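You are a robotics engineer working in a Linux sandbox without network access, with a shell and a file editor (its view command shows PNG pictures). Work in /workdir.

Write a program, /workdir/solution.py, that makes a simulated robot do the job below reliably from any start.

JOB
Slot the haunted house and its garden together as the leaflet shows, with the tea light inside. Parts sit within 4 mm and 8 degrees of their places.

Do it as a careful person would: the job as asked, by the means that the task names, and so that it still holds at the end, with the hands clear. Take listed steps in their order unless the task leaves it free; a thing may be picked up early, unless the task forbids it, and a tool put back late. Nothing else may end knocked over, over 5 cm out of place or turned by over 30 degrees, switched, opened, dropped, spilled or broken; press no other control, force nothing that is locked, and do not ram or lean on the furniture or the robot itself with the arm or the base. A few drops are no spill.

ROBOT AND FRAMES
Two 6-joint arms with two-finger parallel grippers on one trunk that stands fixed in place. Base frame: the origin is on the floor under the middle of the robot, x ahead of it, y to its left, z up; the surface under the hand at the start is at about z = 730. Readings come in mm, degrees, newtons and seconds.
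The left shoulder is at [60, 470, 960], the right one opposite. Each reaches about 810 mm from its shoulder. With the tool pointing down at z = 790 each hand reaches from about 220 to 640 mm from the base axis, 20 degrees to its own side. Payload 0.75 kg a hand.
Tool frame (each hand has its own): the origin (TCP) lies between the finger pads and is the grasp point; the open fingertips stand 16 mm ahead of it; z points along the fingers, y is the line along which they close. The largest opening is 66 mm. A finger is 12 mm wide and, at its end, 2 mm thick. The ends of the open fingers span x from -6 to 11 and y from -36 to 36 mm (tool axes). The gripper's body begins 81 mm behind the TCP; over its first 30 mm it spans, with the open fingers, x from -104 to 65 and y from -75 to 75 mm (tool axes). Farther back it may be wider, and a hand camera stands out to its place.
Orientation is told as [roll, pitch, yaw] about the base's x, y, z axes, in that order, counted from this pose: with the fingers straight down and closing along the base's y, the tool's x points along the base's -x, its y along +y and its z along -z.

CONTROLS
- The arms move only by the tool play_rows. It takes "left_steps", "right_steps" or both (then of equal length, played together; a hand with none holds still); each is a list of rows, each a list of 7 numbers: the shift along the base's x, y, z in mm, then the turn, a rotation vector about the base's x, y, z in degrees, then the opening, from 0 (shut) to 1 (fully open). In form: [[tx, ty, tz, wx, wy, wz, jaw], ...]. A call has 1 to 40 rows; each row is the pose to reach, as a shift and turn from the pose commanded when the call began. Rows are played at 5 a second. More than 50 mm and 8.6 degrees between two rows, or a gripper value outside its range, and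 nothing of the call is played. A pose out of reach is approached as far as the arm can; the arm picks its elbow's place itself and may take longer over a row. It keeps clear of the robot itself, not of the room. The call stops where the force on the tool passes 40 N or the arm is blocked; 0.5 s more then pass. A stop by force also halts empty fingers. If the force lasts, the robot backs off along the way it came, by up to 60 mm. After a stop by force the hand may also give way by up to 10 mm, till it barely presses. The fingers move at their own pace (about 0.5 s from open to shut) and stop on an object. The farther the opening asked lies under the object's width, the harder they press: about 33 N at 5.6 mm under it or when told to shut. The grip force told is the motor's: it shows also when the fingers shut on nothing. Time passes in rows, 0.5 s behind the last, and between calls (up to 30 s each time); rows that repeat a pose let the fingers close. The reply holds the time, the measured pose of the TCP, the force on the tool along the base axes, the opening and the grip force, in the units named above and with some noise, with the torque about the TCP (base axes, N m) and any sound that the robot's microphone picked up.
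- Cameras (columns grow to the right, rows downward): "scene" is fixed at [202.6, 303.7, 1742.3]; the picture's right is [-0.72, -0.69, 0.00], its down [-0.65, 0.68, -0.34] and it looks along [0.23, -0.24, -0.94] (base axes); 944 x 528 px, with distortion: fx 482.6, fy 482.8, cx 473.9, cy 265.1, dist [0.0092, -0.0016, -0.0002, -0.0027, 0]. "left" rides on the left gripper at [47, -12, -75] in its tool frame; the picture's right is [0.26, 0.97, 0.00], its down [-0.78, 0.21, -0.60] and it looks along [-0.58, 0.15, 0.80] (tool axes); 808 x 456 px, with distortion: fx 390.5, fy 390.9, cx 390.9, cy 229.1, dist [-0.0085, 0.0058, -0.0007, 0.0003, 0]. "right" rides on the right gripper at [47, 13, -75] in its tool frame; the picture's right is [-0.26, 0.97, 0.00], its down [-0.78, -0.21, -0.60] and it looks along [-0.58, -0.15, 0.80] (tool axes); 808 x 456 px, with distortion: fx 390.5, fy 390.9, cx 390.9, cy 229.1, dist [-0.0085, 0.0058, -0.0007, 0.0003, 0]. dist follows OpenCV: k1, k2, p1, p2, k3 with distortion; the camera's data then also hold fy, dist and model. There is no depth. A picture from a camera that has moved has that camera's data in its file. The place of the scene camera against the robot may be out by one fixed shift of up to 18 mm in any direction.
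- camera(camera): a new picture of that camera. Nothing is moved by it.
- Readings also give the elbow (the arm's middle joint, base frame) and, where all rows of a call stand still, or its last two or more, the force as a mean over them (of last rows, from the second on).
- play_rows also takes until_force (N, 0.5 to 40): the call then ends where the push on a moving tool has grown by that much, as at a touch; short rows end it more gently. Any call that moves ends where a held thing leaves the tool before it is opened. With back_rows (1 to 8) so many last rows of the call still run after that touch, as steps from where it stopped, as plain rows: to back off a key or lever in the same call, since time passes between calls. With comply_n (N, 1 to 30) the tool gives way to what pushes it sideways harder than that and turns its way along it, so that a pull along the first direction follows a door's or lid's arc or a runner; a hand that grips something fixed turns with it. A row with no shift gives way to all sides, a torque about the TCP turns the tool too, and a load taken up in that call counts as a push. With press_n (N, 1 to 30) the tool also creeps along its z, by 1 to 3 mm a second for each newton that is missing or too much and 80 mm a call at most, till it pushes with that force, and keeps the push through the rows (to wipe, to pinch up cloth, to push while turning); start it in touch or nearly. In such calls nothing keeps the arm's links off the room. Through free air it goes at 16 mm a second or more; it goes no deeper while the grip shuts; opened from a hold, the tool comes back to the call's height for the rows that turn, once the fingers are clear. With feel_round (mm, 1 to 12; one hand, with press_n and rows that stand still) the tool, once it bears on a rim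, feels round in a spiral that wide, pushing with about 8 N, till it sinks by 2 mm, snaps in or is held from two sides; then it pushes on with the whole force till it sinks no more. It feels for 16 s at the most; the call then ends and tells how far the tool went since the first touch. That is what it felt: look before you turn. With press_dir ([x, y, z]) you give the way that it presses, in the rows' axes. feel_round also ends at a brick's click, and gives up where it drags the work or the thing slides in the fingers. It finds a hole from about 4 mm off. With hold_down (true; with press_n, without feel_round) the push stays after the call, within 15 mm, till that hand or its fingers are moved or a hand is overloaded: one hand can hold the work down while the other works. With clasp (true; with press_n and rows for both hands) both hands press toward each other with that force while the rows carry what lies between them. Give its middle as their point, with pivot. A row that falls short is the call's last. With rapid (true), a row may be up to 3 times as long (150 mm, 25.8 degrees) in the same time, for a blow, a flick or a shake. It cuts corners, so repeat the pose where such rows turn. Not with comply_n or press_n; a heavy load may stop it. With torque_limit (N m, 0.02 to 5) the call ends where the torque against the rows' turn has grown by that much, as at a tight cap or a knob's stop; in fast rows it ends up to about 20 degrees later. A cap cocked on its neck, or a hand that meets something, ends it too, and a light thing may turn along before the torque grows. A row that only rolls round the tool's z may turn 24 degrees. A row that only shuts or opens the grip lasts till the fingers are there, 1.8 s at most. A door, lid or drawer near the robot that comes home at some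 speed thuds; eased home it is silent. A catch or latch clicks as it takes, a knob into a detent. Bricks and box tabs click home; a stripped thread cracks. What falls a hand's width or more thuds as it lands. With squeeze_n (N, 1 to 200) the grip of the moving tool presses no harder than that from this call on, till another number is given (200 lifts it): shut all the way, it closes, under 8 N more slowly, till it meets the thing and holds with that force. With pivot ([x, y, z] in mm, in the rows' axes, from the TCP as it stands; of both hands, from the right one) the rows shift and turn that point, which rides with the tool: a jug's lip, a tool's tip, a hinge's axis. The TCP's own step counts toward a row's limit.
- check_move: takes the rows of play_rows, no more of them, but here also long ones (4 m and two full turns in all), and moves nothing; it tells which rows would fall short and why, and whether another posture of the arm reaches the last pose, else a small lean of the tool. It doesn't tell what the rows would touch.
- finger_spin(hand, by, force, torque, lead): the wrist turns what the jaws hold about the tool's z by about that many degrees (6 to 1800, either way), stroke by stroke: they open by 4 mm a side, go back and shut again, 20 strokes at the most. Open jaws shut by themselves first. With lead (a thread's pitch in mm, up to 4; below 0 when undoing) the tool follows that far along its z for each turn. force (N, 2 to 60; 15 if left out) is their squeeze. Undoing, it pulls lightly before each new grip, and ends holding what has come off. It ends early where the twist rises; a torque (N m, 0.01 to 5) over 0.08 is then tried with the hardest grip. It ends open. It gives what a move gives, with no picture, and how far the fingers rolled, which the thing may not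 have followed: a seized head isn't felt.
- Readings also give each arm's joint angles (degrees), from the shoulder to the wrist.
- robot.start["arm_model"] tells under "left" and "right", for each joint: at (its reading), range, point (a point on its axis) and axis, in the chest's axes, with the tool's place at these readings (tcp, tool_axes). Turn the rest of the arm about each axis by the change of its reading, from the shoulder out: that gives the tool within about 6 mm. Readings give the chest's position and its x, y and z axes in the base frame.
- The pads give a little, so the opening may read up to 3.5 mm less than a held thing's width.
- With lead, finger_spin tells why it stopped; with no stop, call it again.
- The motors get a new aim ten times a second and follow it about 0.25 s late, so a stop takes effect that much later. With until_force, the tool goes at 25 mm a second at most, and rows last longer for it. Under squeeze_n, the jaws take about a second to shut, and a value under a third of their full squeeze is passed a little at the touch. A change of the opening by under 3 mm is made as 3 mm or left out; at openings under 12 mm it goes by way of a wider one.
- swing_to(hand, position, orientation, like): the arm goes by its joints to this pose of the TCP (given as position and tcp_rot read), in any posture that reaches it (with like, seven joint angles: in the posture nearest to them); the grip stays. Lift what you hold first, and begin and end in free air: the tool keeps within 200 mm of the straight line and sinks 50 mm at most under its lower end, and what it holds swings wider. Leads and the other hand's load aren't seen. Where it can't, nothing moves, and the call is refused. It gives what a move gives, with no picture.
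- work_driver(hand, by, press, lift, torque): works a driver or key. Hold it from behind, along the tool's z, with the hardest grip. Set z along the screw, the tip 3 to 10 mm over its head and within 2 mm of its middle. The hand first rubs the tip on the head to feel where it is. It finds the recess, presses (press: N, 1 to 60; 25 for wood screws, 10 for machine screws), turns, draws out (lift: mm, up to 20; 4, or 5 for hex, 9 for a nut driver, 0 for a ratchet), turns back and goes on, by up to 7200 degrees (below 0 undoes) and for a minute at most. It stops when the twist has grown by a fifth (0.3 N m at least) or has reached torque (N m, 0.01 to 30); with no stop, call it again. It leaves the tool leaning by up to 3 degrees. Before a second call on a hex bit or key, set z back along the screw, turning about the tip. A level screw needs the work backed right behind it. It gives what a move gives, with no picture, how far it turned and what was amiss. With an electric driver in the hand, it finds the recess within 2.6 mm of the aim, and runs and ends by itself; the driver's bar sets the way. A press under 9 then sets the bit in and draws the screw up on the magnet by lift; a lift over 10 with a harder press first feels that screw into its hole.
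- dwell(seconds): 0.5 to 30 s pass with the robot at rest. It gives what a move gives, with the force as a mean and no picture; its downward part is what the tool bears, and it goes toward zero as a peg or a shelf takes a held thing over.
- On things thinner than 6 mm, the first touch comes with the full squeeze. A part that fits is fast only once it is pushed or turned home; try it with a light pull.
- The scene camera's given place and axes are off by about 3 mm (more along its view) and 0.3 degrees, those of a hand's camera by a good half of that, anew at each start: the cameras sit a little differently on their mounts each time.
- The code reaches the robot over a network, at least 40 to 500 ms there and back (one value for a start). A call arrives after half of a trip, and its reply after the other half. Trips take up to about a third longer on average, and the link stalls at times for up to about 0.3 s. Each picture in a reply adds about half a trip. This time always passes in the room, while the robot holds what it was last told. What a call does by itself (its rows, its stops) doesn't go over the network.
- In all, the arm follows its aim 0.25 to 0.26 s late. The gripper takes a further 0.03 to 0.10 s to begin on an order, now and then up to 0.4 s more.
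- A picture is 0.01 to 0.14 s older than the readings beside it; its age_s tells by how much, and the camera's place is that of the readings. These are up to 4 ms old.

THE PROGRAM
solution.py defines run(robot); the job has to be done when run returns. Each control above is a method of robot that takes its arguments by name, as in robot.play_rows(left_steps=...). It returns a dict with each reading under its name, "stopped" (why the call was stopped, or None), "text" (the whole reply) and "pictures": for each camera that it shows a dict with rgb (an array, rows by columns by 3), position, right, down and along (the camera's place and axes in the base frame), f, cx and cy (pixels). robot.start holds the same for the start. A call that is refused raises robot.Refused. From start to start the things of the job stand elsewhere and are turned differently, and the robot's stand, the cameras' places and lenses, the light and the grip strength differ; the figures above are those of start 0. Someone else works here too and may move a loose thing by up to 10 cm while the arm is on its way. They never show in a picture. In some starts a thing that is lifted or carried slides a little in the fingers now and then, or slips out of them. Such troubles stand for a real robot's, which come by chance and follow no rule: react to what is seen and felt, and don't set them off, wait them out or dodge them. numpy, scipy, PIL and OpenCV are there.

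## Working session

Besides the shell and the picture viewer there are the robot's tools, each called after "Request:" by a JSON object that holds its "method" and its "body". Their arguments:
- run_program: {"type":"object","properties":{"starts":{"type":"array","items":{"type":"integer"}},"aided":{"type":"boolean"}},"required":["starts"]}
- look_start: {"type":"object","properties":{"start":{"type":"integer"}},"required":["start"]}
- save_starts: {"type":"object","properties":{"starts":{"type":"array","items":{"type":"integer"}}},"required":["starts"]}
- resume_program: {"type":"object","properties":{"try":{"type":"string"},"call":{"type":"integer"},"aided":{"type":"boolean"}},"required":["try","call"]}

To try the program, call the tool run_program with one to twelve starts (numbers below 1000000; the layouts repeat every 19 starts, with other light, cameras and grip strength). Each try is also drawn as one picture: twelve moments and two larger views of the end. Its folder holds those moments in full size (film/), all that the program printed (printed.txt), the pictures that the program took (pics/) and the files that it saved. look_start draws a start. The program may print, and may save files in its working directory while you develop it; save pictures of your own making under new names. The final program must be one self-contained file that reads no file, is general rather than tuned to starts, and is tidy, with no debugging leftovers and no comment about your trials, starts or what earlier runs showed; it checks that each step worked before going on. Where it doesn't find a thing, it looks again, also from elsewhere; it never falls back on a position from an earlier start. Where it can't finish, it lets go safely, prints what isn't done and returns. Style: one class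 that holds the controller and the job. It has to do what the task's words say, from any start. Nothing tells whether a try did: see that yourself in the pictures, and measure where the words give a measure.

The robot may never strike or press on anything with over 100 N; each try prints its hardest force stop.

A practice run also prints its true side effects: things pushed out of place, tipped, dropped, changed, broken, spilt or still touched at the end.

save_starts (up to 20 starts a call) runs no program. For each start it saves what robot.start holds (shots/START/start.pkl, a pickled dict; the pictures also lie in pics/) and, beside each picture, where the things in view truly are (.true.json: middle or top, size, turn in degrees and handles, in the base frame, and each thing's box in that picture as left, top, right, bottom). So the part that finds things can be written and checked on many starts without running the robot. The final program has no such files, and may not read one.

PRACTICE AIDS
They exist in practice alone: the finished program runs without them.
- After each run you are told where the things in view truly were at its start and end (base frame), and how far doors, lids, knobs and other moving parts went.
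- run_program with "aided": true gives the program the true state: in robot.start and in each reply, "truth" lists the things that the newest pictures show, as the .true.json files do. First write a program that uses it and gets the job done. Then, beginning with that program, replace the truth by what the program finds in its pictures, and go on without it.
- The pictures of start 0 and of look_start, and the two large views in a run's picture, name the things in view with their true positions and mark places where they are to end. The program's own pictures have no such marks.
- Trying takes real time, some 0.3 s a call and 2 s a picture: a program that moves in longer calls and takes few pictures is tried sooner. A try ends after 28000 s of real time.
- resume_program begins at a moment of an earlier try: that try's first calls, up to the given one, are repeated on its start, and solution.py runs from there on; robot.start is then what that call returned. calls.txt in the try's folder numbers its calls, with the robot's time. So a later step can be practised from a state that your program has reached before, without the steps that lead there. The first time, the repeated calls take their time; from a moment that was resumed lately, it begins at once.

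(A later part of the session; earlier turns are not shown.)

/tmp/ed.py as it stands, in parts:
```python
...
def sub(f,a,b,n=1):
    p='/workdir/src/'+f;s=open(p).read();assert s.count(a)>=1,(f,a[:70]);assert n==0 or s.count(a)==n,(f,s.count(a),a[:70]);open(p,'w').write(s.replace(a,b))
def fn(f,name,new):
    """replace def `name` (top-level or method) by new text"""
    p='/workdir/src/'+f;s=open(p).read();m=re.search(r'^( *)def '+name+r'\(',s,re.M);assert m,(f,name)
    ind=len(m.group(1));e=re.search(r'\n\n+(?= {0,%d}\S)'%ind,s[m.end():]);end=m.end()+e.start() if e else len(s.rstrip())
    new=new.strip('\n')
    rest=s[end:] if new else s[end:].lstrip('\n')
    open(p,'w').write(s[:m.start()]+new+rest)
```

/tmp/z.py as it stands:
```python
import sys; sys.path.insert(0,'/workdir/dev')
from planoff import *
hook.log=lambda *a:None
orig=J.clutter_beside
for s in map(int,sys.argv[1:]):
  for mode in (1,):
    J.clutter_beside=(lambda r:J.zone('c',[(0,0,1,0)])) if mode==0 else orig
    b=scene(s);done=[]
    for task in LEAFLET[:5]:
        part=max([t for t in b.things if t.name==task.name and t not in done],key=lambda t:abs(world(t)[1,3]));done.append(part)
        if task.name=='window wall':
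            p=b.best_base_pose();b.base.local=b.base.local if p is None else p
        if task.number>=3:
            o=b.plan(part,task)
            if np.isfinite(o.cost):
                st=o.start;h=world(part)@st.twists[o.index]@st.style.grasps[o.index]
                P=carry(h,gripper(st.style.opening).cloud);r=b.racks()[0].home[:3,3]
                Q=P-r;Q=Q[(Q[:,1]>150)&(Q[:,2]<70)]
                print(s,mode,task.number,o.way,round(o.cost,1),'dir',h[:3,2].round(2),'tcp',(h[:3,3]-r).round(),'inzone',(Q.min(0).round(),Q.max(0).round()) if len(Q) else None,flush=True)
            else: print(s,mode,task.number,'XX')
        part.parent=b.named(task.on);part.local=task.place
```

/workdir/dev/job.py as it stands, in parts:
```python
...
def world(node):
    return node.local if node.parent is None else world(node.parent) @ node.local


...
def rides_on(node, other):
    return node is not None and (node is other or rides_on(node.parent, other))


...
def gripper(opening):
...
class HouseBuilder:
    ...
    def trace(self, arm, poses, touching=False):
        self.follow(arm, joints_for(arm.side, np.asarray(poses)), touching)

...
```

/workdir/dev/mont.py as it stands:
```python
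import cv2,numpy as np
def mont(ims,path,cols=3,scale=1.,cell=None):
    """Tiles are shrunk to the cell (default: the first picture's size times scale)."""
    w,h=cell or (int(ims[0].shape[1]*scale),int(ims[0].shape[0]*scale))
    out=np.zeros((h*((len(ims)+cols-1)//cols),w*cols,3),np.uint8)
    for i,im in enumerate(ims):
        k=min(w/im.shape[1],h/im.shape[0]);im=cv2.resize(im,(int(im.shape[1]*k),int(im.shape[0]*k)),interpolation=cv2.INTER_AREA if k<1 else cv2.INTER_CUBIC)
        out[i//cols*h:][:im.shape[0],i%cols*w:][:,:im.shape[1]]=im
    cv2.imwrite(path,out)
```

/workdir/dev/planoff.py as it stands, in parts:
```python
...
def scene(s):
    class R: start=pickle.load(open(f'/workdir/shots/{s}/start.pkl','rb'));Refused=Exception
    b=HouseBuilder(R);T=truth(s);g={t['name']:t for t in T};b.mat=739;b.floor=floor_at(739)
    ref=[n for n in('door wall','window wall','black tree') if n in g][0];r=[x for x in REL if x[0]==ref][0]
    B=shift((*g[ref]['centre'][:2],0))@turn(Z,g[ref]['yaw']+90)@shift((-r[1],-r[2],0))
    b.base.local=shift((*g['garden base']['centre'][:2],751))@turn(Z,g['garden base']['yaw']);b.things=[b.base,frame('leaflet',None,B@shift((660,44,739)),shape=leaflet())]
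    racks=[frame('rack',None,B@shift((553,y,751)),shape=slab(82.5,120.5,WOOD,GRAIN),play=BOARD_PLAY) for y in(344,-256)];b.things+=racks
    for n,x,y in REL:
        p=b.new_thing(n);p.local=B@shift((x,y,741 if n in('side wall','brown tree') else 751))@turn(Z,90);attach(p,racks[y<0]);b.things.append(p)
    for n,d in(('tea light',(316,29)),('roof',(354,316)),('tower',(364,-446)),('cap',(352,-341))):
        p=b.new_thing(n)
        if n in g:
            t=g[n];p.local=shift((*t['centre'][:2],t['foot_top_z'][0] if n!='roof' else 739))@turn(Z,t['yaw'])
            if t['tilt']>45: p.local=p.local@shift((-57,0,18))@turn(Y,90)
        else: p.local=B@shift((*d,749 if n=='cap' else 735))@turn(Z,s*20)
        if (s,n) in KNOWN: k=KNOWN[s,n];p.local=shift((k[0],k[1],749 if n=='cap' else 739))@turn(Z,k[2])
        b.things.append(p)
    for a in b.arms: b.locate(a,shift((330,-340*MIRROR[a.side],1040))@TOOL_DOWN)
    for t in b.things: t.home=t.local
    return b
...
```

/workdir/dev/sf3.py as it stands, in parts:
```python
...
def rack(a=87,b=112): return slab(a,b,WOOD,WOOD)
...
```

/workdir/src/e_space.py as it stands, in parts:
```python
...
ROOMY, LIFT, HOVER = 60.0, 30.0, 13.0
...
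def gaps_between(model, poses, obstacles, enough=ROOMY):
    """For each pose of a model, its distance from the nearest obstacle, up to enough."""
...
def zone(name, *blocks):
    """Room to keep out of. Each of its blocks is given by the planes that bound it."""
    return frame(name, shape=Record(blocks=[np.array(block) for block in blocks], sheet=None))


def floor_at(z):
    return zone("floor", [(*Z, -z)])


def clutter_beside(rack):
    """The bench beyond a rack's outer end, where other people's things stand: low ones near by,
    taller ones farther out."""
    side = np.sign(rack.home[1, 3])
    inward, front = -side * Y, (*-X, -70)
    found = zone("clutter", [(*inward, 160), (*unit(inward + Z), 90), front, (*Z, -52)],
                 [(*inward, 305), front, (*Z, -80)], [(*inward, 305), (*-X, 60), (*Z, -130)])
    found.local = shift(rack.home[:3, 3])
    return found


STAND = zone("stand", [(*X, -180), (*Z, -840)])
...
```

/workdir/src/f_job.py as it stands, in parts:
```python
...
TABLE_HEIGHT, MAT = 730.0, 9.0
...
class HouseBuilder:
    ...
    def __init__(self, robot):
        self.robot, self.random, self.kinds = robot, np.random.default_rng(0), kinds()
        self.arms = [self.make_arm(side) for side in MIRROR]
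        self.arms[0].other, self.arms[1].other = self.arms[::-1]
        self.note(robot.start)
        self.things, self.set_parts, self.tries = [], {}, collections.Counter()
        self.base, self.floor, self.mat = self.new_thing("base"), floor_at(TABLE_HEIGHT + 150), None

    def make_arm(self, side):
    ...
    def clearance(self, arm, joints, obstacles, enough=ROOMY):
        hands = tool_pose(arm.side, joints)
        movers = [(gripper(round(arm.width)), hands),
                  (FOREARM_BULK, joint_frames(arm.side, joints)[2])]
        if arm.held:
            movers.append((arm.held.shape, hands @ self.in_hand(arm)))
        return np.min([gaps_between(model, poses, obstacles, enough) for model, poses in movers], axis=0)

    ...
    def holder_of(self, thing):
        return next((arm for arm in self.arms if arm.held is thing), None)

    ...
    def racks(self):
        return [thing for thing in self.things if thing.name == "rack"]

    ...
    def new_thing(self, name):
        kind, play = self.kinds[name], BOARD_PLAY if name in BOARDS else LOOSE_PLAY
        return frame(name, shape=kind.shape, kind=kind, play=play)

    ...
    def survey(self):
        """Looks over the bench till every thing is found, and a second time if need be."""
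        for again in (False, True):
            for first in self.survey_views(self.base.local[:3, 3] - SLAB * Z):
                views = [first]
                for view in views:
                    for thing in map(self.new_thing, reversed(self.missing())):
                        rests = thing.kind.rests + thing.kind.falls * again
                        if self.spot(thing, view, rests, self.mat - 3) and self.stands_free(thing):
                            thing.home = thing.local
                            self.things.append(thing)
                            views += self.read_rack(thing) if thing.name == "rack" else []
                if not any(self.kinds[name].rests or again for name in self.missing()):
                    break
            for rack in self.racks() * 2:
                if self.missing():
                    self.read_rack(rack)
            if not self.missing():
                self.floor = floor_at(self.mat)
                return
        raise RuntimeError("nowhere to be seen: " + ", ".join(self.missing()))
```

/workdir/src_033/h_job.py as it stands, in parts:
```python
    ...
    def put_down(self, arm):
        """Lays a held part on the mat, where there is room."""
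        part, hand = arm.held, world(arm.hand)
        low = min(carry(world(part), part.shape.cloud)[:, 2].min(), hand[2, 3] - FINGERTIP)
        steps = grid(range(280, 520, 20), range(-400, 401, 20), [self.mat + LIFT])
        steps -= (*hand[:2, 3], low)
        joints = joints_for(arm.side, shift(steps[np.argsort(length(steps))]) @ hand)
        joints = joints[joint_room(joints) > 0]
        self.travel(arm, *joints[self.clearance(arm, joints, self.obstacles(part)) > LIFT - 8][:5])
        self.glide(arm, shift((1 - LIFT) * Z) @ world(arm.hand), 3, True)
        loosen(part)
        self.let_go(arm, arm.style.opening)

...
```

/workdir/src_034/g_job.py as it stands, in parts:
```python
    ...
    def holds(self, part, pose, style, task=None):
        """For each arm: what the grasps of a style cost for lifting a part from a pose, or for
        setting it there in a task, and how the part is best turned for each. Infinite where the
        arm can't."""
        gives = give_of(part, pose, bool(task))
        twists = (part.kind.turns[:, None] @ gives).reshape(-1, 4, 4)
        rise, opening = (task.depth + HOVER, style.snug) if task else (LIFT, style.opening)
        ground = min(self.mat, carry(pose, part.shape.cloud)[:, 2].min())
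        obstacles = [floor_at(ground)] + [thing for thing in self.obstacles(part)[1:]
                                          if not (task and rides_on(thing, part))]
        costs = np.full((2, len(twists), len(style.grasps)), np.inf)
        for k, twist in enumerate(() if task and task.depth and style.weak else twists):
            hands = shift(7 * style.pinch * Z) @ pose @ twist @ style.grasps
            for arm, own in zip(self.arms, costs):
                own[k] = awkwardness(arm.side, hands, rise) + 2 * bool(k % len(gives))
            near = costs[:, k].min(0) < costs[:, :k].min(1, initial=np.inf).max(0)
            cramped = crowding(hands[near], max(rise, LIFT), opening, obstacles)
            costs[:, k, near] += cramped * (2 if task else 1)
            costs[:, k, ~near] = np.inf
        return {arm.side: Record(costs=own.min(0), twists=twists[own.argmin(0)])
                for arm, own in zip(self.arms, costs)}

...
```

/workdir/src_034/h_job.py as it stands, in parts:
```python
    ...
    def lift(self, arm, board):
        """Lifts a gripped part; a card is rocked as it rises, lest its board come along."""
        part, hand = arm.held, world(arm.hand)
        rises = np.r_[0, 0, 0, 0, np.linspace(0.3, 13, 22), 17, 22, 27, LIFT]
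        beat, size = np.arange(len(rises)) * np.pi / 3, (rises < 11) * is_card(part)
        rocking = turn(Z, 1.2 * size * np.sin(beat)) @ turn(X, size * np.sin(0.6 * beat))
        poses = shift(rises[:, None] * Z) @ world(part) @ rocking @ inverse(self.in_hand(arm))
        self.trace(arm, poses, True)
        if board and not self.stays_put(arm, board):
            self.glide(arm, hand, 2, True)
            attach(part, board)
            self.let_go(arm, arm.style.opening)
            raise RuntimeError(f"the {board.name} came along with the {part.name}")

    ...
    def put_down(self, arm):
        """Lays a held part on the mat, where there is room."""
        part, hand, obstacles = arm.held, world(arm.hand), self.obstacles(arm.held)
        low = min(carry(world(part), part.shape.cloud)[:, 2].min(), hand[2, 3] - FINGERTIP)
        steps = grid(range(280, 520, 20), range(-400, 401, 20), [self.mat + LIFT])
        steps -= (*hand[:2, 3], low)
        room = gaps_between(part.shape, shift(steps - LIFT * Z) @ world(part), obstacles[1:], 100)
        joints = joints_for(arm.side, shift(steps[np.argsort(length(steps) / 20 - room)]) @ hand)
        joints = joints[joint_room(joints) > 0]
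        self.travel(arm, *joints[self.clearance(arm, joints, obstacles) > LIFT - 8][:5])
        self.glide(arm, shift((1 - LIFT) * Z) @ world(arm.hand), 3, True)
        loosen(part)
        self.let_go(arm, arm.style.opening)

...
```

```bash
cd /workdir; cat /tmp/low.py; python3 /tmp/low.py 2>&1 | tail -40
```

```text
import sys,re,glob;sys.path.insert(0,'/workdir/dev')
import numpy as np, job as J
def scan(run,lim=150):
    out=[];ctx=''
    for line in open(f'/workdir/runs/{run}/trace.txt'):
        if '> ' in line: ctx=line.split('>')[1].strip()
        m=re.search(r'^ *(\d+) c(\d+) +f ([lr]) .* q \[([^\]]*)\]',line)
        if not m: continue
        side='left' if m[3]=='l' else 'right';q=np.array(m[4].split(),float)
        g=J.gripper(66);pts=J.carry(J.tool_pose(side,q),g.cloud);f=J.carry(J.joint_frames(side,q)[2],J.FOREARM_BULK.cloud);pts=np.vstack([pts,f])
        out.append((int(m[1]),side,ctx,pts))
    return out
if __name__=='__main__':
  for run in sys.argv[1:]:
    for t,side,ctx,pts in scan(run):
        p=pts[(pts[:,1]>400)];
        if len(p) and p[:,2].min()<860: print(run,t,side,ctx,p[p[:,2].argmin()].round())
```

```bash
cd /workdir; cat dev/hook.py; sed -n '/^def cards/,/^def [a-z]/p' src/c_shapes.py | head -60
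```

```text
"""Development wrapper: logs, overlays, snapshots."""
import os
os.environ.setdefault('OMP_NUM_THREADS','1');os.environ.setdefault('OPENBLAS_NUM_THREADS','1')
import sys,time,pickle,functools,traceback,cv2,numpy as np
cv2.setNumThreads(1)
import job as J
from dbg import draw
LOG=None;T0=time.time();STATE=dict(calls=0,clock=0,pic=0,n=0,depth=0)
def log(*a):
    global LOG
    LOG=LOG or open('trace.txt','w')
    print('%6.0f c%d'%(STATE['clock'],STATE['calls']),' '*STATE['depth'],*a,file=LOG,flush=True)
J.log=log
class Tap:
    def __init__(s,r): s.r=r;s.start=r.start;s.Refused=r.Refused
    def __getattr__(s,n):
        f=getattr(s.r,n)
        def g(**k):
            STATE['calls']+=1
            try:o=f(**k)
            except s.r.Refused as e: log('REFUSED',n,e);raise
            STATE['clock']=o.get('clock',STATE['clock']);STATE['last']=o if n!='camera' else STATE.get('last')
            odd={k:v for k,v in o.items() if v and not k.startswith(('left_','right_','chest','text','truth','stops so far','clock','pictures','left joints','right joints'))}
            if odd: log('ODD',n,str(odd)[:160])
            if n=='camera' and STATE.get('sought'):
                tr=[(t['name'],t['centre'],t.get('yaw'),t.get('tilt')) for t in o.get('truth',[]) if any(w in t['name'] for w in STATE['sought'].split()[:1])]
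                if tr!=STATE.get('tr') and tr: log('TRUTH',tr);STATE['tr']=tr
            return o
        return g
def wrap(name,after=None,enter=False):
    f=getattr(J.HouseBuilder,name,None)
    if f is None: return
    @functools.wraps(f)
    def g(s,*a,**k):
        if enter: log('>',name,*[getattr(x,'side',None) or getattr(x,'name','') for x in a if isinstance(x,J.Record)]);STATE['depth']+=1
        try: r=f(s,*a,**k)
        except RuntimeError as e:
            if enter and not getattr(e,'told',0): log('!',name,e);e.told=1
            raise
        except Exception as e:
            if not getattr(e,'told',0): log('!BUG',traceback.format_exc());e.told=1
            raise
        finally:
            if enter: STATE['depth']-=1
        if after: after(s,r,*a,**k)
        return r
    setattr(J.HouseBuilder,name,g)
def after_look(s,v,arm):
    STATE['pic']+=1;v.n=STATE['pic'];v.call=STATE['calls']
    if KEEP or STATE.get('sought'): pickle.dump((dict(vars(v),rgb=v.rgb.astype(np.float16),tones=None),[(t.name,J.world(t)) for t in s.things]),open('view%03d.pkl'%v.n,'wb'))
_fit=J.fit
def fit(*a,**k):
    r=_fit(*a,**k);STATE['fit']=r;r.moved=[(n.name,n.local) for n,_ in a[3]]
    if STATE.get('measuring'): r.images=[draw(v,r.edges,1) for v in a[0]]
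    return r
J.fit=fit
_measure=J.HouseBuilder.measure
def measure(s,views,needed,around=(),*a,**k):
    targets=list({id(t):t for x in (*needed,*around) for t in(x,J.root_of(x)) if hasattr(t,'shape')}.values())
    before=[J.world(t) for t in targets];STATE['measuring']=True
    try: r=_measure(s,views,needed,around,*a,**k)
    finally: STATE['measuring']=False
    f=STATE['fit'];STATE['n']+=1;os.makedirs('ov',exist_ok=True);cv2.imwrite('ov/%03d.jpg'%STATE['n'],np.hstack(f.images))
    log('M%d'%STATE['n'],'ok' if r else 'BAD',[v.n for v in views],'%d/%.2f'%J.agreement(f,None),*['| %s %s %s'%(t.name,' '.join('%d/%.2f'%J.agreement(f,t,v) for v in views),J.step_of(J.inverse(b)@J.world(t)).round(1)) for t,b in zip(targets,before)])
    return r
J.HouseBuilder.measure=measure
wrap('look',after_look)
wrap('recognise',lambda s,r,t,views,*a,**k: r>.25 and log('R',t.name,[v.n for v in views],'%.2f'%r,J.step_of(J.world(t)).round(1)))
def after_follow(s,r,arm,path,*a,**k):
    o=STATE['last'];log('f',arm.side[0],len(path),'miss',(J.world(arm.hand)[:3,3]-J.tool_pose(arm.side,path[-1])[:3,3]).round(1),(arm.joints-path[-1]).round(2),'q',arm.joints.round().astype(int),'F',o[arm.side+'_force'],'w',arm.width)
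wrap('follow',after_follow)
wrap('carry_through',lambda s,r,arm,goal,poses: log('at',J.step_of(J.inverse(goal)@J.world(arm.held)).round(1),'aim',J.step_of(poses[-1]).round(1)))
for n in 'wiggle peck stand_down true_up nest work_down get_ready place_base find_base calibrate survey read_rack park aim_at advance lift seat hand_over set_part let_go seek keep_track find_in_hand check_work inspect grip drag recover put_down find_on_support'.split(): wrap(n,enter=True)
def after_plan(s,r,part,task):
    g=r.start.style.grasps[r.index];st=r.start.style
    log('PLAN',part.name,r.start.arm.side,r.way,'%.1f'%r.cost,'pinch %d'%st.width if st.pinch else '','tcp %s dir %s'%(g[:3,3].round(),g[:3,2].round(2)))
wrap('plan',after_plan)
wrap('offset_from',lambda s,r,*a,**k: log('OFF',a[0].name,r.round(2)))
wrap('watch',lambda s,r,arm,*a,**k: log('grip',arm.side,J.step_of(J.inverse(J.PADS)@arm.grip.local).round(2),np.round(arm.midlines,1)))
KEEP=False
def snapshot(b,tag):
    d={k:v for k,v in vars(b).items() if k not in('robot','kinds','get_ready')};os.makedirs('snap',exist_ok=True)
    kept=[(t,t.kind,t.shape) for t in b.things]
    for t,_,_ in kept: t.kind=t.shape=None
    pickle.dump((d,{k:STATE[k] for k in('calls','pic','n')}),open('snap/%s_c%d.pkl'%(tag,STATE['calls']),'wb'))
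    for t,t.kind,t.shape in kept: pass
def restore(robot,path):
    d,st=pickle.load(open(path,'rb'));b=J.HouseBuilder.__new__(J.HouseBuilder);vars(b).update(d);b.robot=Tap(robot);STATE.update(st)
    for a in b.arms: vars(a).setdefault('midlines',[]);vars(a).setdefault('aim',np.zeros(3))
    b.kinds=J.kinds();STATE['clock']=getattr(robot,'start',None) and robot.start.get('clock',0) or 0
    for t in b.things:
        t.kind=b.kinds[t.name];t.shape=t.kind.shape;t.home=getattr(t,'home',J.world(t))
    return b
def listing(b):
    for t in b.things: log('T',t.name,J.step_of(J.world(t)).round(1))

class Enough(BaseException): pass
MAXFAIL=4
def before(name,act):
    f=getattr(J.HouseBuilder,name)
    def g(s,*a,**k): act(s,*a,**k);return f(s,*a,**k)
    setattr(J.HouseBuilder,name,g)
def b_set(s,task): STATE['fails']=0;snapshot(s,'t%02d'%task.number);log('TASK',task.number,task.name,'cpu %.0f'%time.process_time())
def b_rec(s,task):
    STATE['fails']=STATE.get('fails',0)+1;snapshot(s,'r%02d'%task.number)
    if STATE['fails']>=MAXFAIL: raise Enough('too many mishaps')
before('set_part',b_set);before('recover',b_rec);before('survey',lambda s:snapshot(s,'cal'));before('assemble',listing);before('check_work',lambda s:snapshot(s,'chk'))
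def after_fp(s,r,arm,goal):
    if r is None:
        obs=s.obstacles(arm.held)+s.bodies(arm.other);ends=np.array([arm.joints,goal])
        log('NOPATH',arm.side,arm.joints.round(),goal.round(),[(o.name,g.round(1)) for o in obs for g in [s.clearance(arm,ends,[o],25)] if g.min()<20])
        STATE['np']=STATE.get('np',0)+1;s.np_goal=(arm.side,goal);snapshot(s,'np%d'%STATE['np'])
wrap('find_path',after_fp)
before('travel',lambda s,arm,*goals:[log('UNREACH',arm.side,g.round(),J.joint_room(g).round()) for g in goals if not J.joint_room(g)>-4])

DROP=0;RNG=np.random.default_rng()
_follow=J.HouseBuilder.follow
def follow(s,arm,path,touching=False):
    part=arm.held
    if DROP and part and not touching and len(path)>9 and not getattr(part,'tossed',0) and arm.other.held is not part:
        part.tossed=1
        if RNG.random()<DROP:
            k=RNG.integers(3,len(path)-3);_follow(s,arm,path[:k]);log('DROP',part.name,k,len(path),J.step_of(J.world(part)).round())
            arm.opening=min(66,round(arm.width)+8);_follow(s,arm,path[k:k+2]);arm.opening=0;s.send(arm,[arm.command]);raise RuntimeError('staged drop')
    return _follow(s,arm,path,touching)
J.HouseBuilder.follow=follow
_seek=J.HouseBuilder.seek
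def seek(s,thing,reach):
    STATE['sought']=thing.name;STATE['tr']=None;snapshot(s,'seek')
    try: r=_seek(s,thing,reach if not DROP else 150)
    finally: STATE['sought']=None
    log('SEEK',thing.name,r,J.step_of(J.world(thing)).round(1),'normal',J.world(thing)[2,:3].round(2));return r
J.HouseBuilder.seek=seek
_set=J.HouseBuilder.set_part
NEEDS={3:(1,2),4:(1,2),5:(1,2),6:(5,),8:(7,),10:(9,)}
def set_part(s,task):
    if not DROP: return _set(s,task)
    if any(n not in s.set_parts for n in NEEDS.get(task.number,())): return log('SKIP',task.name)
    try: _set(s,task)
    except (Enough,RuntimeError) as e:
        log('GAVEUP',task.name,e);print('GAVEUP',task.name)
        for a in s.arms:
            if a.held:
                try: s.put_down(a)
                except Exception as e: raise Enough('put_down %s'%e)
    if task.number==16 and len(s.set_parts)<17: raise Enough('end')
J.HouseBuilder.set_part=set_part
def cards():
    picket = [(8.6, 24), (0, 33)]
    gaps = [mark for u in (8.6, 25.8) for v, half in ((2.4, 2.3), (12.35, 3.35))
            for mark in pair(rectangle(u, v, 2.2, half), INK, WHITE)]
    boughs = [(19.5, 0), (10.5, 10.3), (9.7, 38), (26, 44.5), (38, 61), (20, 54), (30.5, 72),
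              (31.5, 91), (13, 66), (14.7, 86), (8, 102)]
    grin = [(0, 6.4), (7.2, 7.4), (13.2, 14.3), (7, 11.9), (5, 13.8), (2.7, 11.3)]
    epitaph = [(rectangle(0, v, half, 0.7), INK, GREY) for v, half in ((11, 10), (15.5, 8), (20, 10))]
    return {
        "door wall": gable_wall(mirrored([(10, 0), (10, 26), (0, 36)]),
                                mirrored([(12.4, 0), (12.4, 27), (0, 39.3)]),
                                pair(rectangle(24, 50, 7, 9), YELLOW, ANY)),
        "window wall": gable_wall(rectangle(0, 34, 13, 13), rectangle(0, 34, 15.5, 15.5), []),
        "side wall": card([(30.2, 0), (32.2, 2), (32.2, 30), (35.8, 30), (35.8, 2), (37.8, 0),
                           (47, 0), (47, 63)], PURPLE,
                          pair(rectangle(14, 36, 7.2, 10.3), YELLOW, ANY)),
        "bat": card(tab(5.5) + [(8.5, 0), (6, 9), (14, 13), (21, 10), (28.7, 14.8), (24, 29),
                                (7, 21), (5, 32), (0, 27)], VIOLET),
        "black tree": card(tab(14) + boughs + [(u, 102 - v) for u, v in slit(54)[::-1]], BLACK),
        "brown tree": card(slit(48) + boughs, BROWN),
        "gravestone": overgrown(card(tab(10) + [(16, 0)] + arc(0, 27, 16, 16, 0, 90, 7), GREY,
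                                     [(oval(0, 31, 5, 5, 12), INK, GREY), *epitaph])),
        "pumpkin": card(tab(7) + arc(0, 15, 23, 18.4, -54, 82, 11) + [(2.5, 41)], ORANGE,
                        pair([(2.7, 19), (12, 19), (7.5, 25.8)], INK, ORANGE)
                        + [(mirrored(grin), INK, ORANGE)]),
        "ghost": card(tab(12.5) + [(19, 0), (15, 25), (22, 34.3), (14, 35.3)]
                      + arc(0, 44, 14, 14, 0, 90, 7), WHITE,
                      pair(oval(5, 46.2, 2.35, 3.45, 10), INK, WHITE)
                      + [(oval(0, 36.3, 2.9, 4, 10), INK, WHITE)]),
        "fence": card(tab(25) + [(43, 0)] + [(u + step, v) for step in (34.4, 17.2, 0)
                                             for u, v in picket], WHITE, gaps),
    }


def slab(half_u, half_v, colour, rim_colour, prints=()):
```

```bash
cd /workdir; python3 - <<'E'
import glob,re
for d in sorted(glob.glob('/workdir/runs/0[23]*_start*')):
    s=int(d.split('start')[1]);
    if s%19 not in(2,6,7,9,11,13,17,18): continue
    try: t=open(d+'/trace.txt').read()
    except: continue
    m=re.search(r'TASK 3 .*?PLAN side wall ([^\n]*)',t,re.S)
    pr=open(d+'/printed.txt').read()
    if m: print(d[-12:],s%19,m[1],'BALL' if 'ball' in pr else '')
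E
grep -l -i "ball" runs/*/printed.txt runs/*/*.txt 2>/dev/null | sort -u | head; ls runs/034_start121
```

```text
/023_start40 2 left handover 20.9 tcp [46.  0. 41.] lean 35 
/023_start44 6 left handover 13.5 tcp [43.  0. 44.] lean 45 
/023_start49 11 left handover 16.0 tcp [43.  0. 44.] lean 45 
/023_start56 18 left handover 14.4 tcp [43.  0. 44.] lean 45 
/024_start59 2 left handover 23.6  tcp [47.  0. 44.] dir [-0.71  0.   -0.71] 
/024_start64 7 left handover 14.9  tcp [47.  0. 40.] dir [-0.71  0.   -0.71] 
/024_start66 9 left handover 17.0  tcp [47.  0. 44.] dir [-0.71  0.   -0.71] 
/024_start68 11 left handover 16.5  tcp [47.  0. 40.] dir [-0.71  0.   -0.71] 
/024_start74 17 left handover 16.1  tcp [43.  0. 44.] dir [-0.71  0.   -0.71] 
/027_start59 2 left handover 21.8  tcp [47.  0. 40.] dir [-0.71  0.   -0.71] 
/027_start64 7 left handover 15.9  tcp [-37.   0.  50.] dir [ 0.91  0.   -0.42] 
/027_start75 18 left handover 16.4  tcp [43.  0. 44.] dir [-0.77  0.   -0.64] 
/027_start78 2 left straight 18.9  tcp [-51.   0.  60.] dir [ 0.87  0.   -0.5 ] 
/027_start82 6 left handover 16.7  tcp [-37.   0.  50.] dir [ 0.91  0.   -0.42] 
/027_start85 9 left handover 18.5  tcp [43.  0. 44.] dir [-0.71  0.   -0.71] 
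032_start101 6 left handover 14.9  tcp [43.  0. 44.] dir [-0.71  0.   -0.71] 
032_start102 7 left handover 15.9  tcp [43.  0. 44.] dir [-0.71  0.   -0.71] 
032_start104 9 left handover 17.9  tcp [43.  0. 44.] dir [-0.71  0.   -0.71] 
032_start106 11 left handover 18.7  tcp [ 4.  0. 54.] dir [-0.17  0.   -0.98] 
/032_start97 2 left handover 19.9  tcp [43.  0. 44.] dir [-0.71  0.   -0.71] 
033_start108 13 left handover 19.6  tcp [43.  0. 44.] dir [-0.77  0.   -0.64] 
033_start112 17 left handover 18.0  tcp [43.  0. 44.] dir [-0.77  0.   -0.64] 
033_start116 2 left handover 18.8  tcp [43.  0. 44.] dir [-0.71  0.   -0.71] 
033_start120 6 left handover 19.2  tcp [-37.   0.  41.] dir [ 0.91  0.   -0.42] 
034_start121 7 left handover 18.8  tcp [-37.   0.  41.] dir [ 0.91  0.   -0.42] 
034_start123 9 left straight 16.6  tcp [49.  0. 61.] dir [-0.42  0.   -0.91] 
034_start125 11 left handover 20.7  tcp [ 4.  0. 54.] dir [-0.17  0.   -0.98] 
034_start131 17 left handover 19.1  tcp [43.  0. 44.] dir [-0.77  0.   -0.64] 
calls.txt
film
film.png
ov
pics
printed.txt
snap
solution.py
trace.txt
view071.pkl
view072.pkl
view073.pkl
view074.pkl
view075.pkl
view089.pkl
view090.pkl
view091.pkl
view092.pkl
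view093.pkl
view094.pkl
view095.pkl
view144.pkl
view145.pkl
view146.pkl
view147.pkl
view148.pkl
view149.pkl
view158.pkl
view159.pkl
view160.pkl
view173.pkl
view174.pkl
view175.pkl
view176.pkl
view177.pkl
view178.pkl
view179.pkl
view182.pkl
view183.pkl
view184.pkl
view185.pkl
view186.pkl
view187.pkl
view188.pkl
view191.pkl
view192.pkl
view193.pkl
view194.pkl
view195.pkl
view196.pkl
view197.pkl
view200.pkl
view201.pkl
view202.pkl
view203.pkl
view204.pkl
view205.pkl
view206.pkl
```

```bash
cd /workdir; ls runs/024_start68/film runs/024_start68/pics | head -30; python3 - <<'E'
import sys,glob,cv2; sys.path.insert(0,'/workdir/dev')
from mont import mont
ims=[]
for r in ('024_start68','023_start49','033_start108','033_start116'):
    f=sorted(glob.glob(f'/workdir/runs/{r}/film/*'));print(r,len(f),cv2.imread(f[0]).shape)
    ims+=[cv2.resize(cv2.imread(x),(640,400)) for x in (f[0],f[3],f[11])]
mont(ims,'/workdir/pics/g.png',3)
E
```

```text
runs/024_start68/film:
00_0s.png
01_50s.png
02_113s.png
03_187s.png
04_299s.png
05_471s.png
06_726s.png
07_947s.png
08_1173s.png
09_1376s.png
10_1705s.png
11_2055s.png

runs/024_start68/pics:
000_left.json
000_left.png
000_right.json
000_right.png
000_scene.json
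000_scene.png
006_left.json
006_left.png
009_left.json
009_left.png
015_left.json
015_left.png
018_left.json
018_left.png
024_left.json
024_start68 12 (400, 640, 3)
023_start49 12 (400, 640, 3)
033_start108 12 (400, 640, 3)
033_start116 12 (400, 640, 3)
```

View /workdir/pics/g.png

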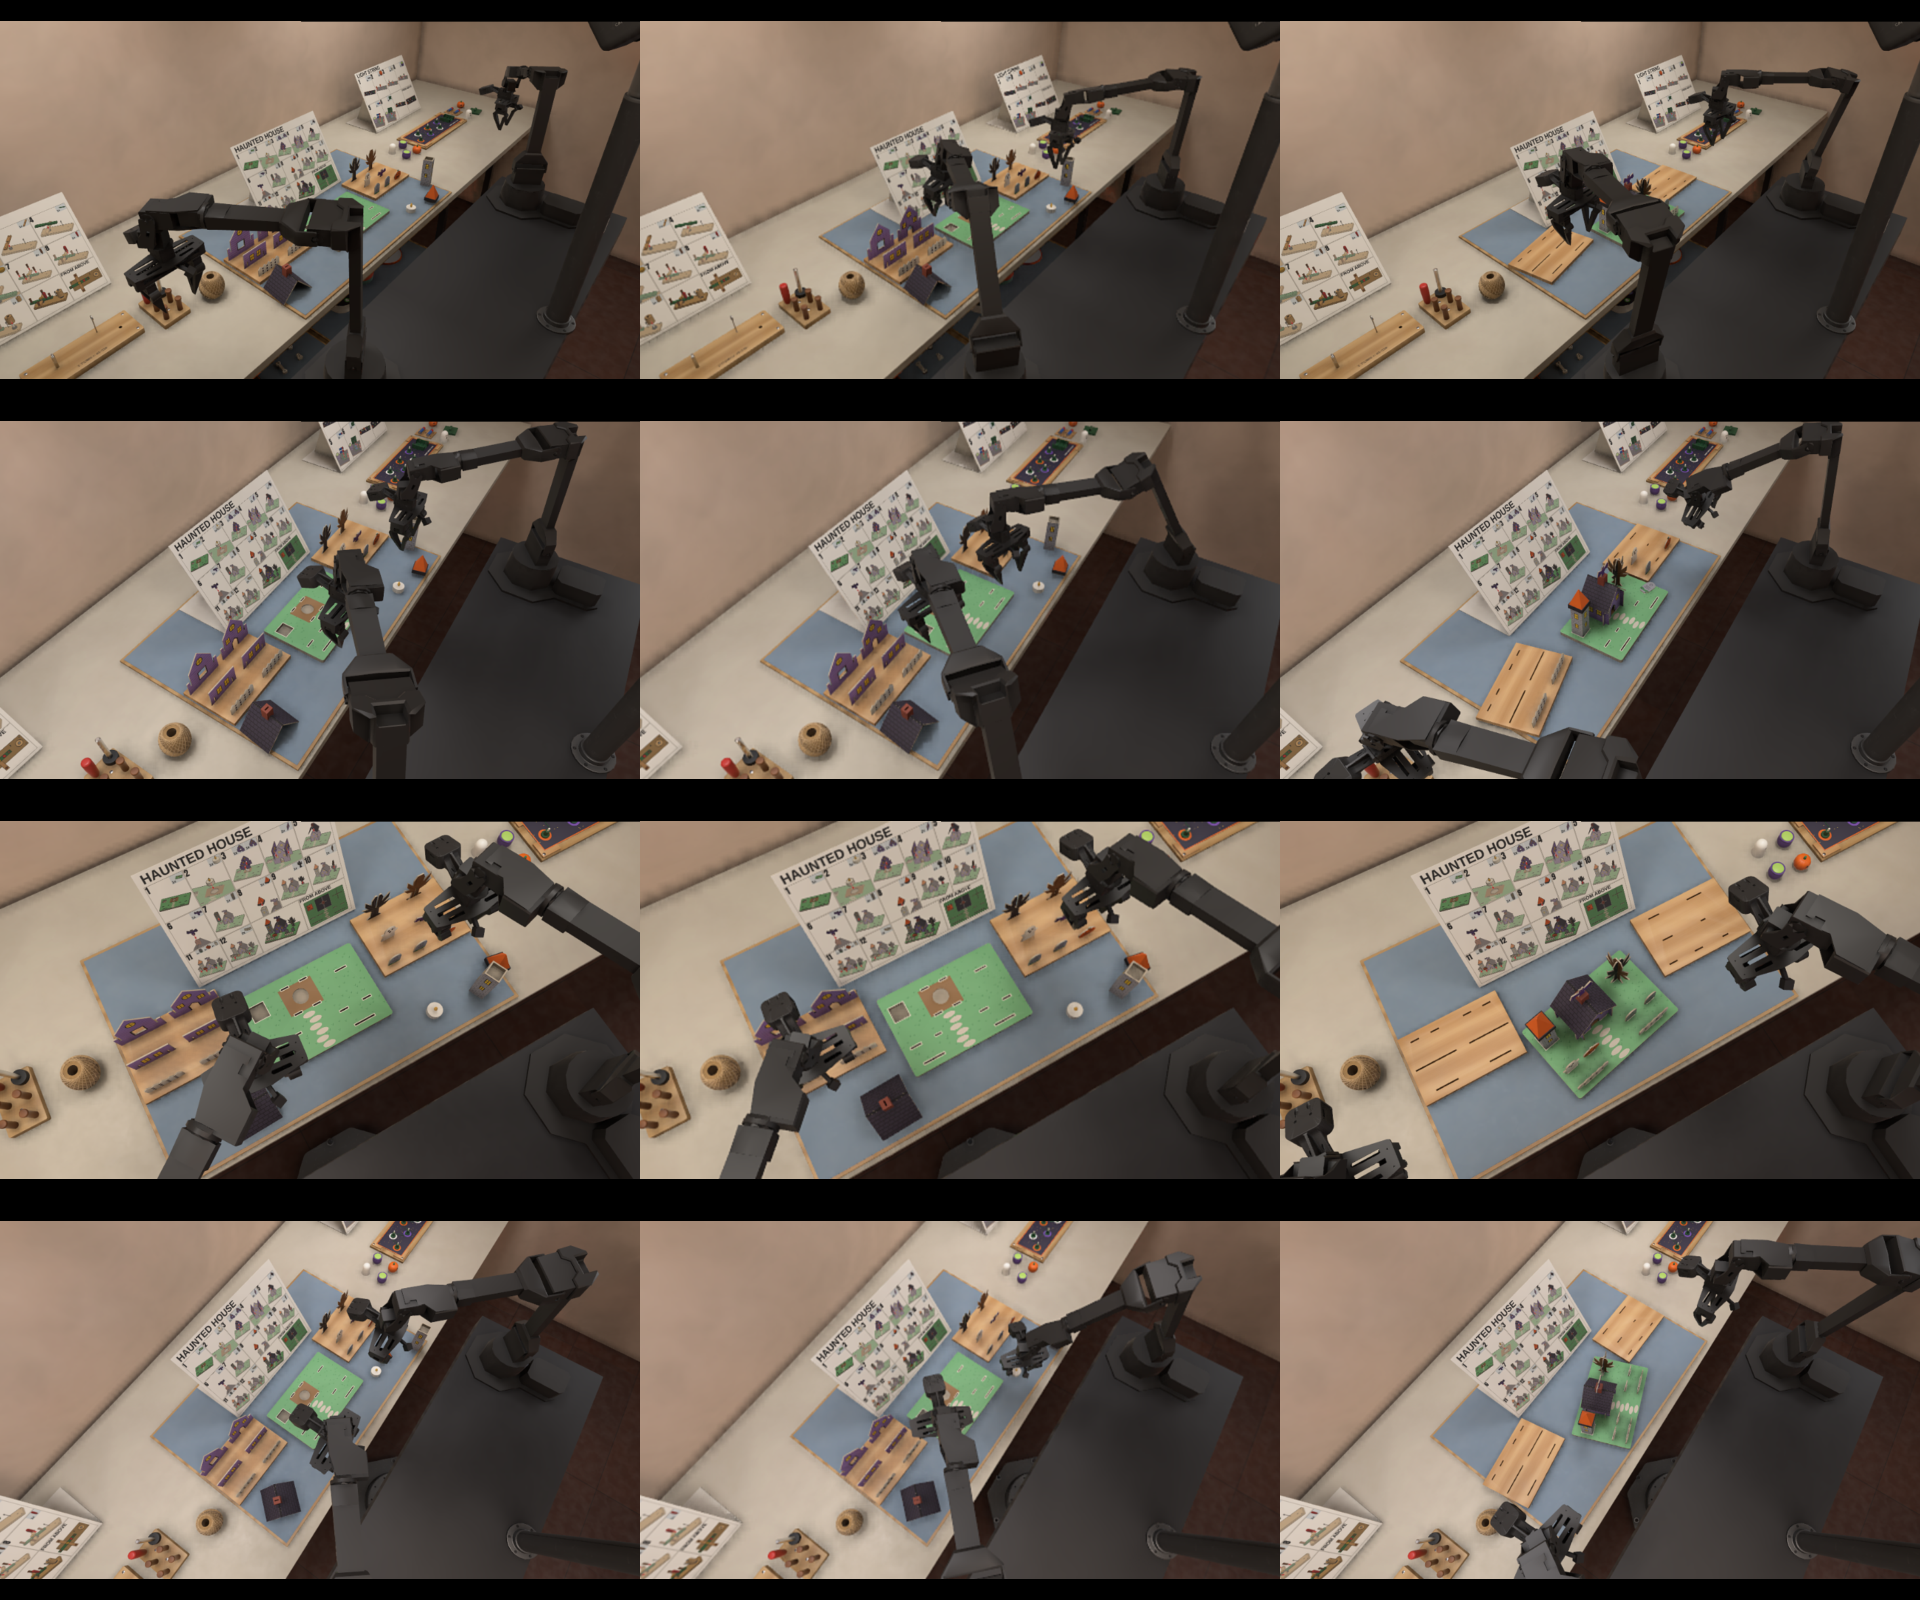

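```bash
cd /workdir; python3 - <<'E'
import sys; sys.path.insert(0,'/workdir/dev')
from ed import *
fn('e_space.py','clutter_beside','''
def clutter_beside(rack):
    """The bench beyond a rack's outer end, where other people's things stand: low ones near by,
    taller ones farther out."""
    x, y, z = rack.local[:3, 3]
    return zone("clutter", *([(*-np.sign(y) * Y, abs(y) + out), (*-X, x - 70), (*Z, -z - height)]
                             for out, height in ((160, 52), (305, 130))))
''')
fn('f_job.py','obstacles','''
    def others(self, but):
        """All but one thing, and but what rides on it while it is carried."""
        load = but if but and self.holder_of(but) else None
        return [STAND] + [thing for thing in self.things
                          if thing is not but and not rides_on(thing, load)]

    def obstacles(self, but):
        return [self.floor, *self.clutter] + self.others(but)
''')
sub('f_job.py','''        self.base, self.floor, self.mat = self.new_thing("base"), floor_at(TABLE_HEIGHT + 150), None
''','''        self.base, self.mat = self.new_thing("base"), None
        self.floor, self.clutter = floor_at(TABLE_HEIGHT + 150), []
''')
sub('f_job.py','''                self.floor = floor_at(self.mat)
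''','''                self.floor, self.clutter = floor_at(self.mat), list(map(clutter_beside, self.racks()))
''')
sub('g_job.py','''[thing for thing in self.obstacles(part)[1:]
                                          if not''','''[thing for thing in self.others(part)
                                          if not''')
sub('g_job.py','''            costs[:, k, near] += cramped * (2 if task else 1)
''','''            trespass = 1 - gaps_between(gripper(opening), hands[near], self.clutter, 1)
            costs[:, k, near] += cramped * (2 if task else 1) + trespass / 3
''')
sub('g_job.py','self.obstacles(part)[1:]','self.others(part)')
sub('h_job.py','''        part, hand, obstacles = arm.held, world(arm.hand), self.obstacles(arm.held)
        low = min''','''        part, hand = arm.held, world(arm.hand)
        low = min''')
sub('h_job.py','obstacles[1:], 100)','self.others(part), 100)')
sub('h_job.py','self.clearance(arm, joints, obstacles) > LIFT - 8','self.clearance(arm, joints, self.obstacles(part)) > LIFT - 8')
E
grep -n "\[1:\]" src/[fgh]*.py | grep -i obst; python3 dev/build.py
sed -i "s/    for t in b.things: t.home=t.local/    for t in b.things: t.home=t.local\n    b.clutter=list(map(J.clutter_beside,racks))/" dev/planoff.py
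sed -i "s/    b.kinds=J.kinds();STATE/    vars(b).setdefault('clutter',[]);b.kinds=J.kinds();STATE/" dev/hook.py
(python3 /tmp/z.py 7 13 2 6 17 > /tmp/p1.txt 2>&1 & python3 /tmp/z.py 11 18 9 5 > /tmp/p2.txt 2>&1; wait); cat /tmp/p1.txt /tmp/p2.txt
```

```text
7 1 3 handover 24.7 dir [ 0.    0.71 -0.71] tcp [-3. 11. 20.] inzone None
7 1 4 straight 4.9 dir [-0.   -0.17 -0.98] tcp [ -3. -74.  54.] inzone None
13 1 3 handover 27.4 dir [-0.   -0.77 -0.64] tcp [ -3. 112.  52.] inzone (array([-37., 150.,  47.]), array([ 31., 228.,  70.]))
13 1 4 handover 19.8 dir [-0.   -0.91 -0.42] tcp [ -3. -27.  45.] inzone None
2 1 3 handover 32.6 dir [-0.02 -0.5  -0.87] tcp [  1. 108.  32.] inzone (array([-32., 150.,  53.]), array([ 37., 276.,  70.]))
2 1 4 handover 22.2 dir [-0.03 -0.91 -0.42] tcp [ -4. -27.  45.] inzone None
6 1 3 handover 26.9 dir [ 0.01 -0.77 -0.64] tcp [ -5. 112.  52.] inzone (array([-40., 150.,  47.]), array([ 28., 228.,  70.]))
6 1 4 handover 19.2 dir [ 0.02 -0.91 -0.42] tcp [ -3. -27.  45.] inzone None
17 1 3 handover 27.4 dir [-0.   -0.77 -0.64] tcp [ -3. 112.  52.] inzone (array([-37., 150.,  47.]), array([ 31., 228.,  70.]))
17 1 4 handover 19.8 dir [-0.   -0.91 -0.42] tcp [ -3. -27.  45.] inzone None
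11 1 3 handover 31.4 dir [-0.   -0.71 -0.71] tcp [ -3. 111.  52.] inzone (array([-37., 150.,  56.]), array([ 31., 220.,  70.]))
11 1 4 handover 23.7 dir [-0.   -0.91 -0.42] tcp [ -3. -27.  49.] inzone None
18 1 3 handover 26.9 dir [-0.01 -0.77 -0.64] tcp [ -1. 112.  52.] inzone (array([-34., 150.,  47.]), array([ 34., 228.,  70.]))
18 1 4 handover 19.7 dir [-0.02 -0.91 -0.42] tcp [ -3. -27.  45.] inzone None
9 1 3 handover 28.3 dir [-0.   -0.77 -0.64] tcp [ -3. 112.  52.] inzone (array([-37., 150.,  47.]), array([ 31., 228.,  70.]))
9 1 4 straight 6.7 dir [-0.   -0.26 -0.97] tcp [ -3. -78.  54.] inzone None
5 1 3 straight 6.6 dir [ 0.    0.26 -0.97] tcp [-3. 77. 49.] inzone None
5 1 4 handover 19.2 dir [-0.   -0.91 -0.42] tcp [ -3. -27.  45.] inzone None
```

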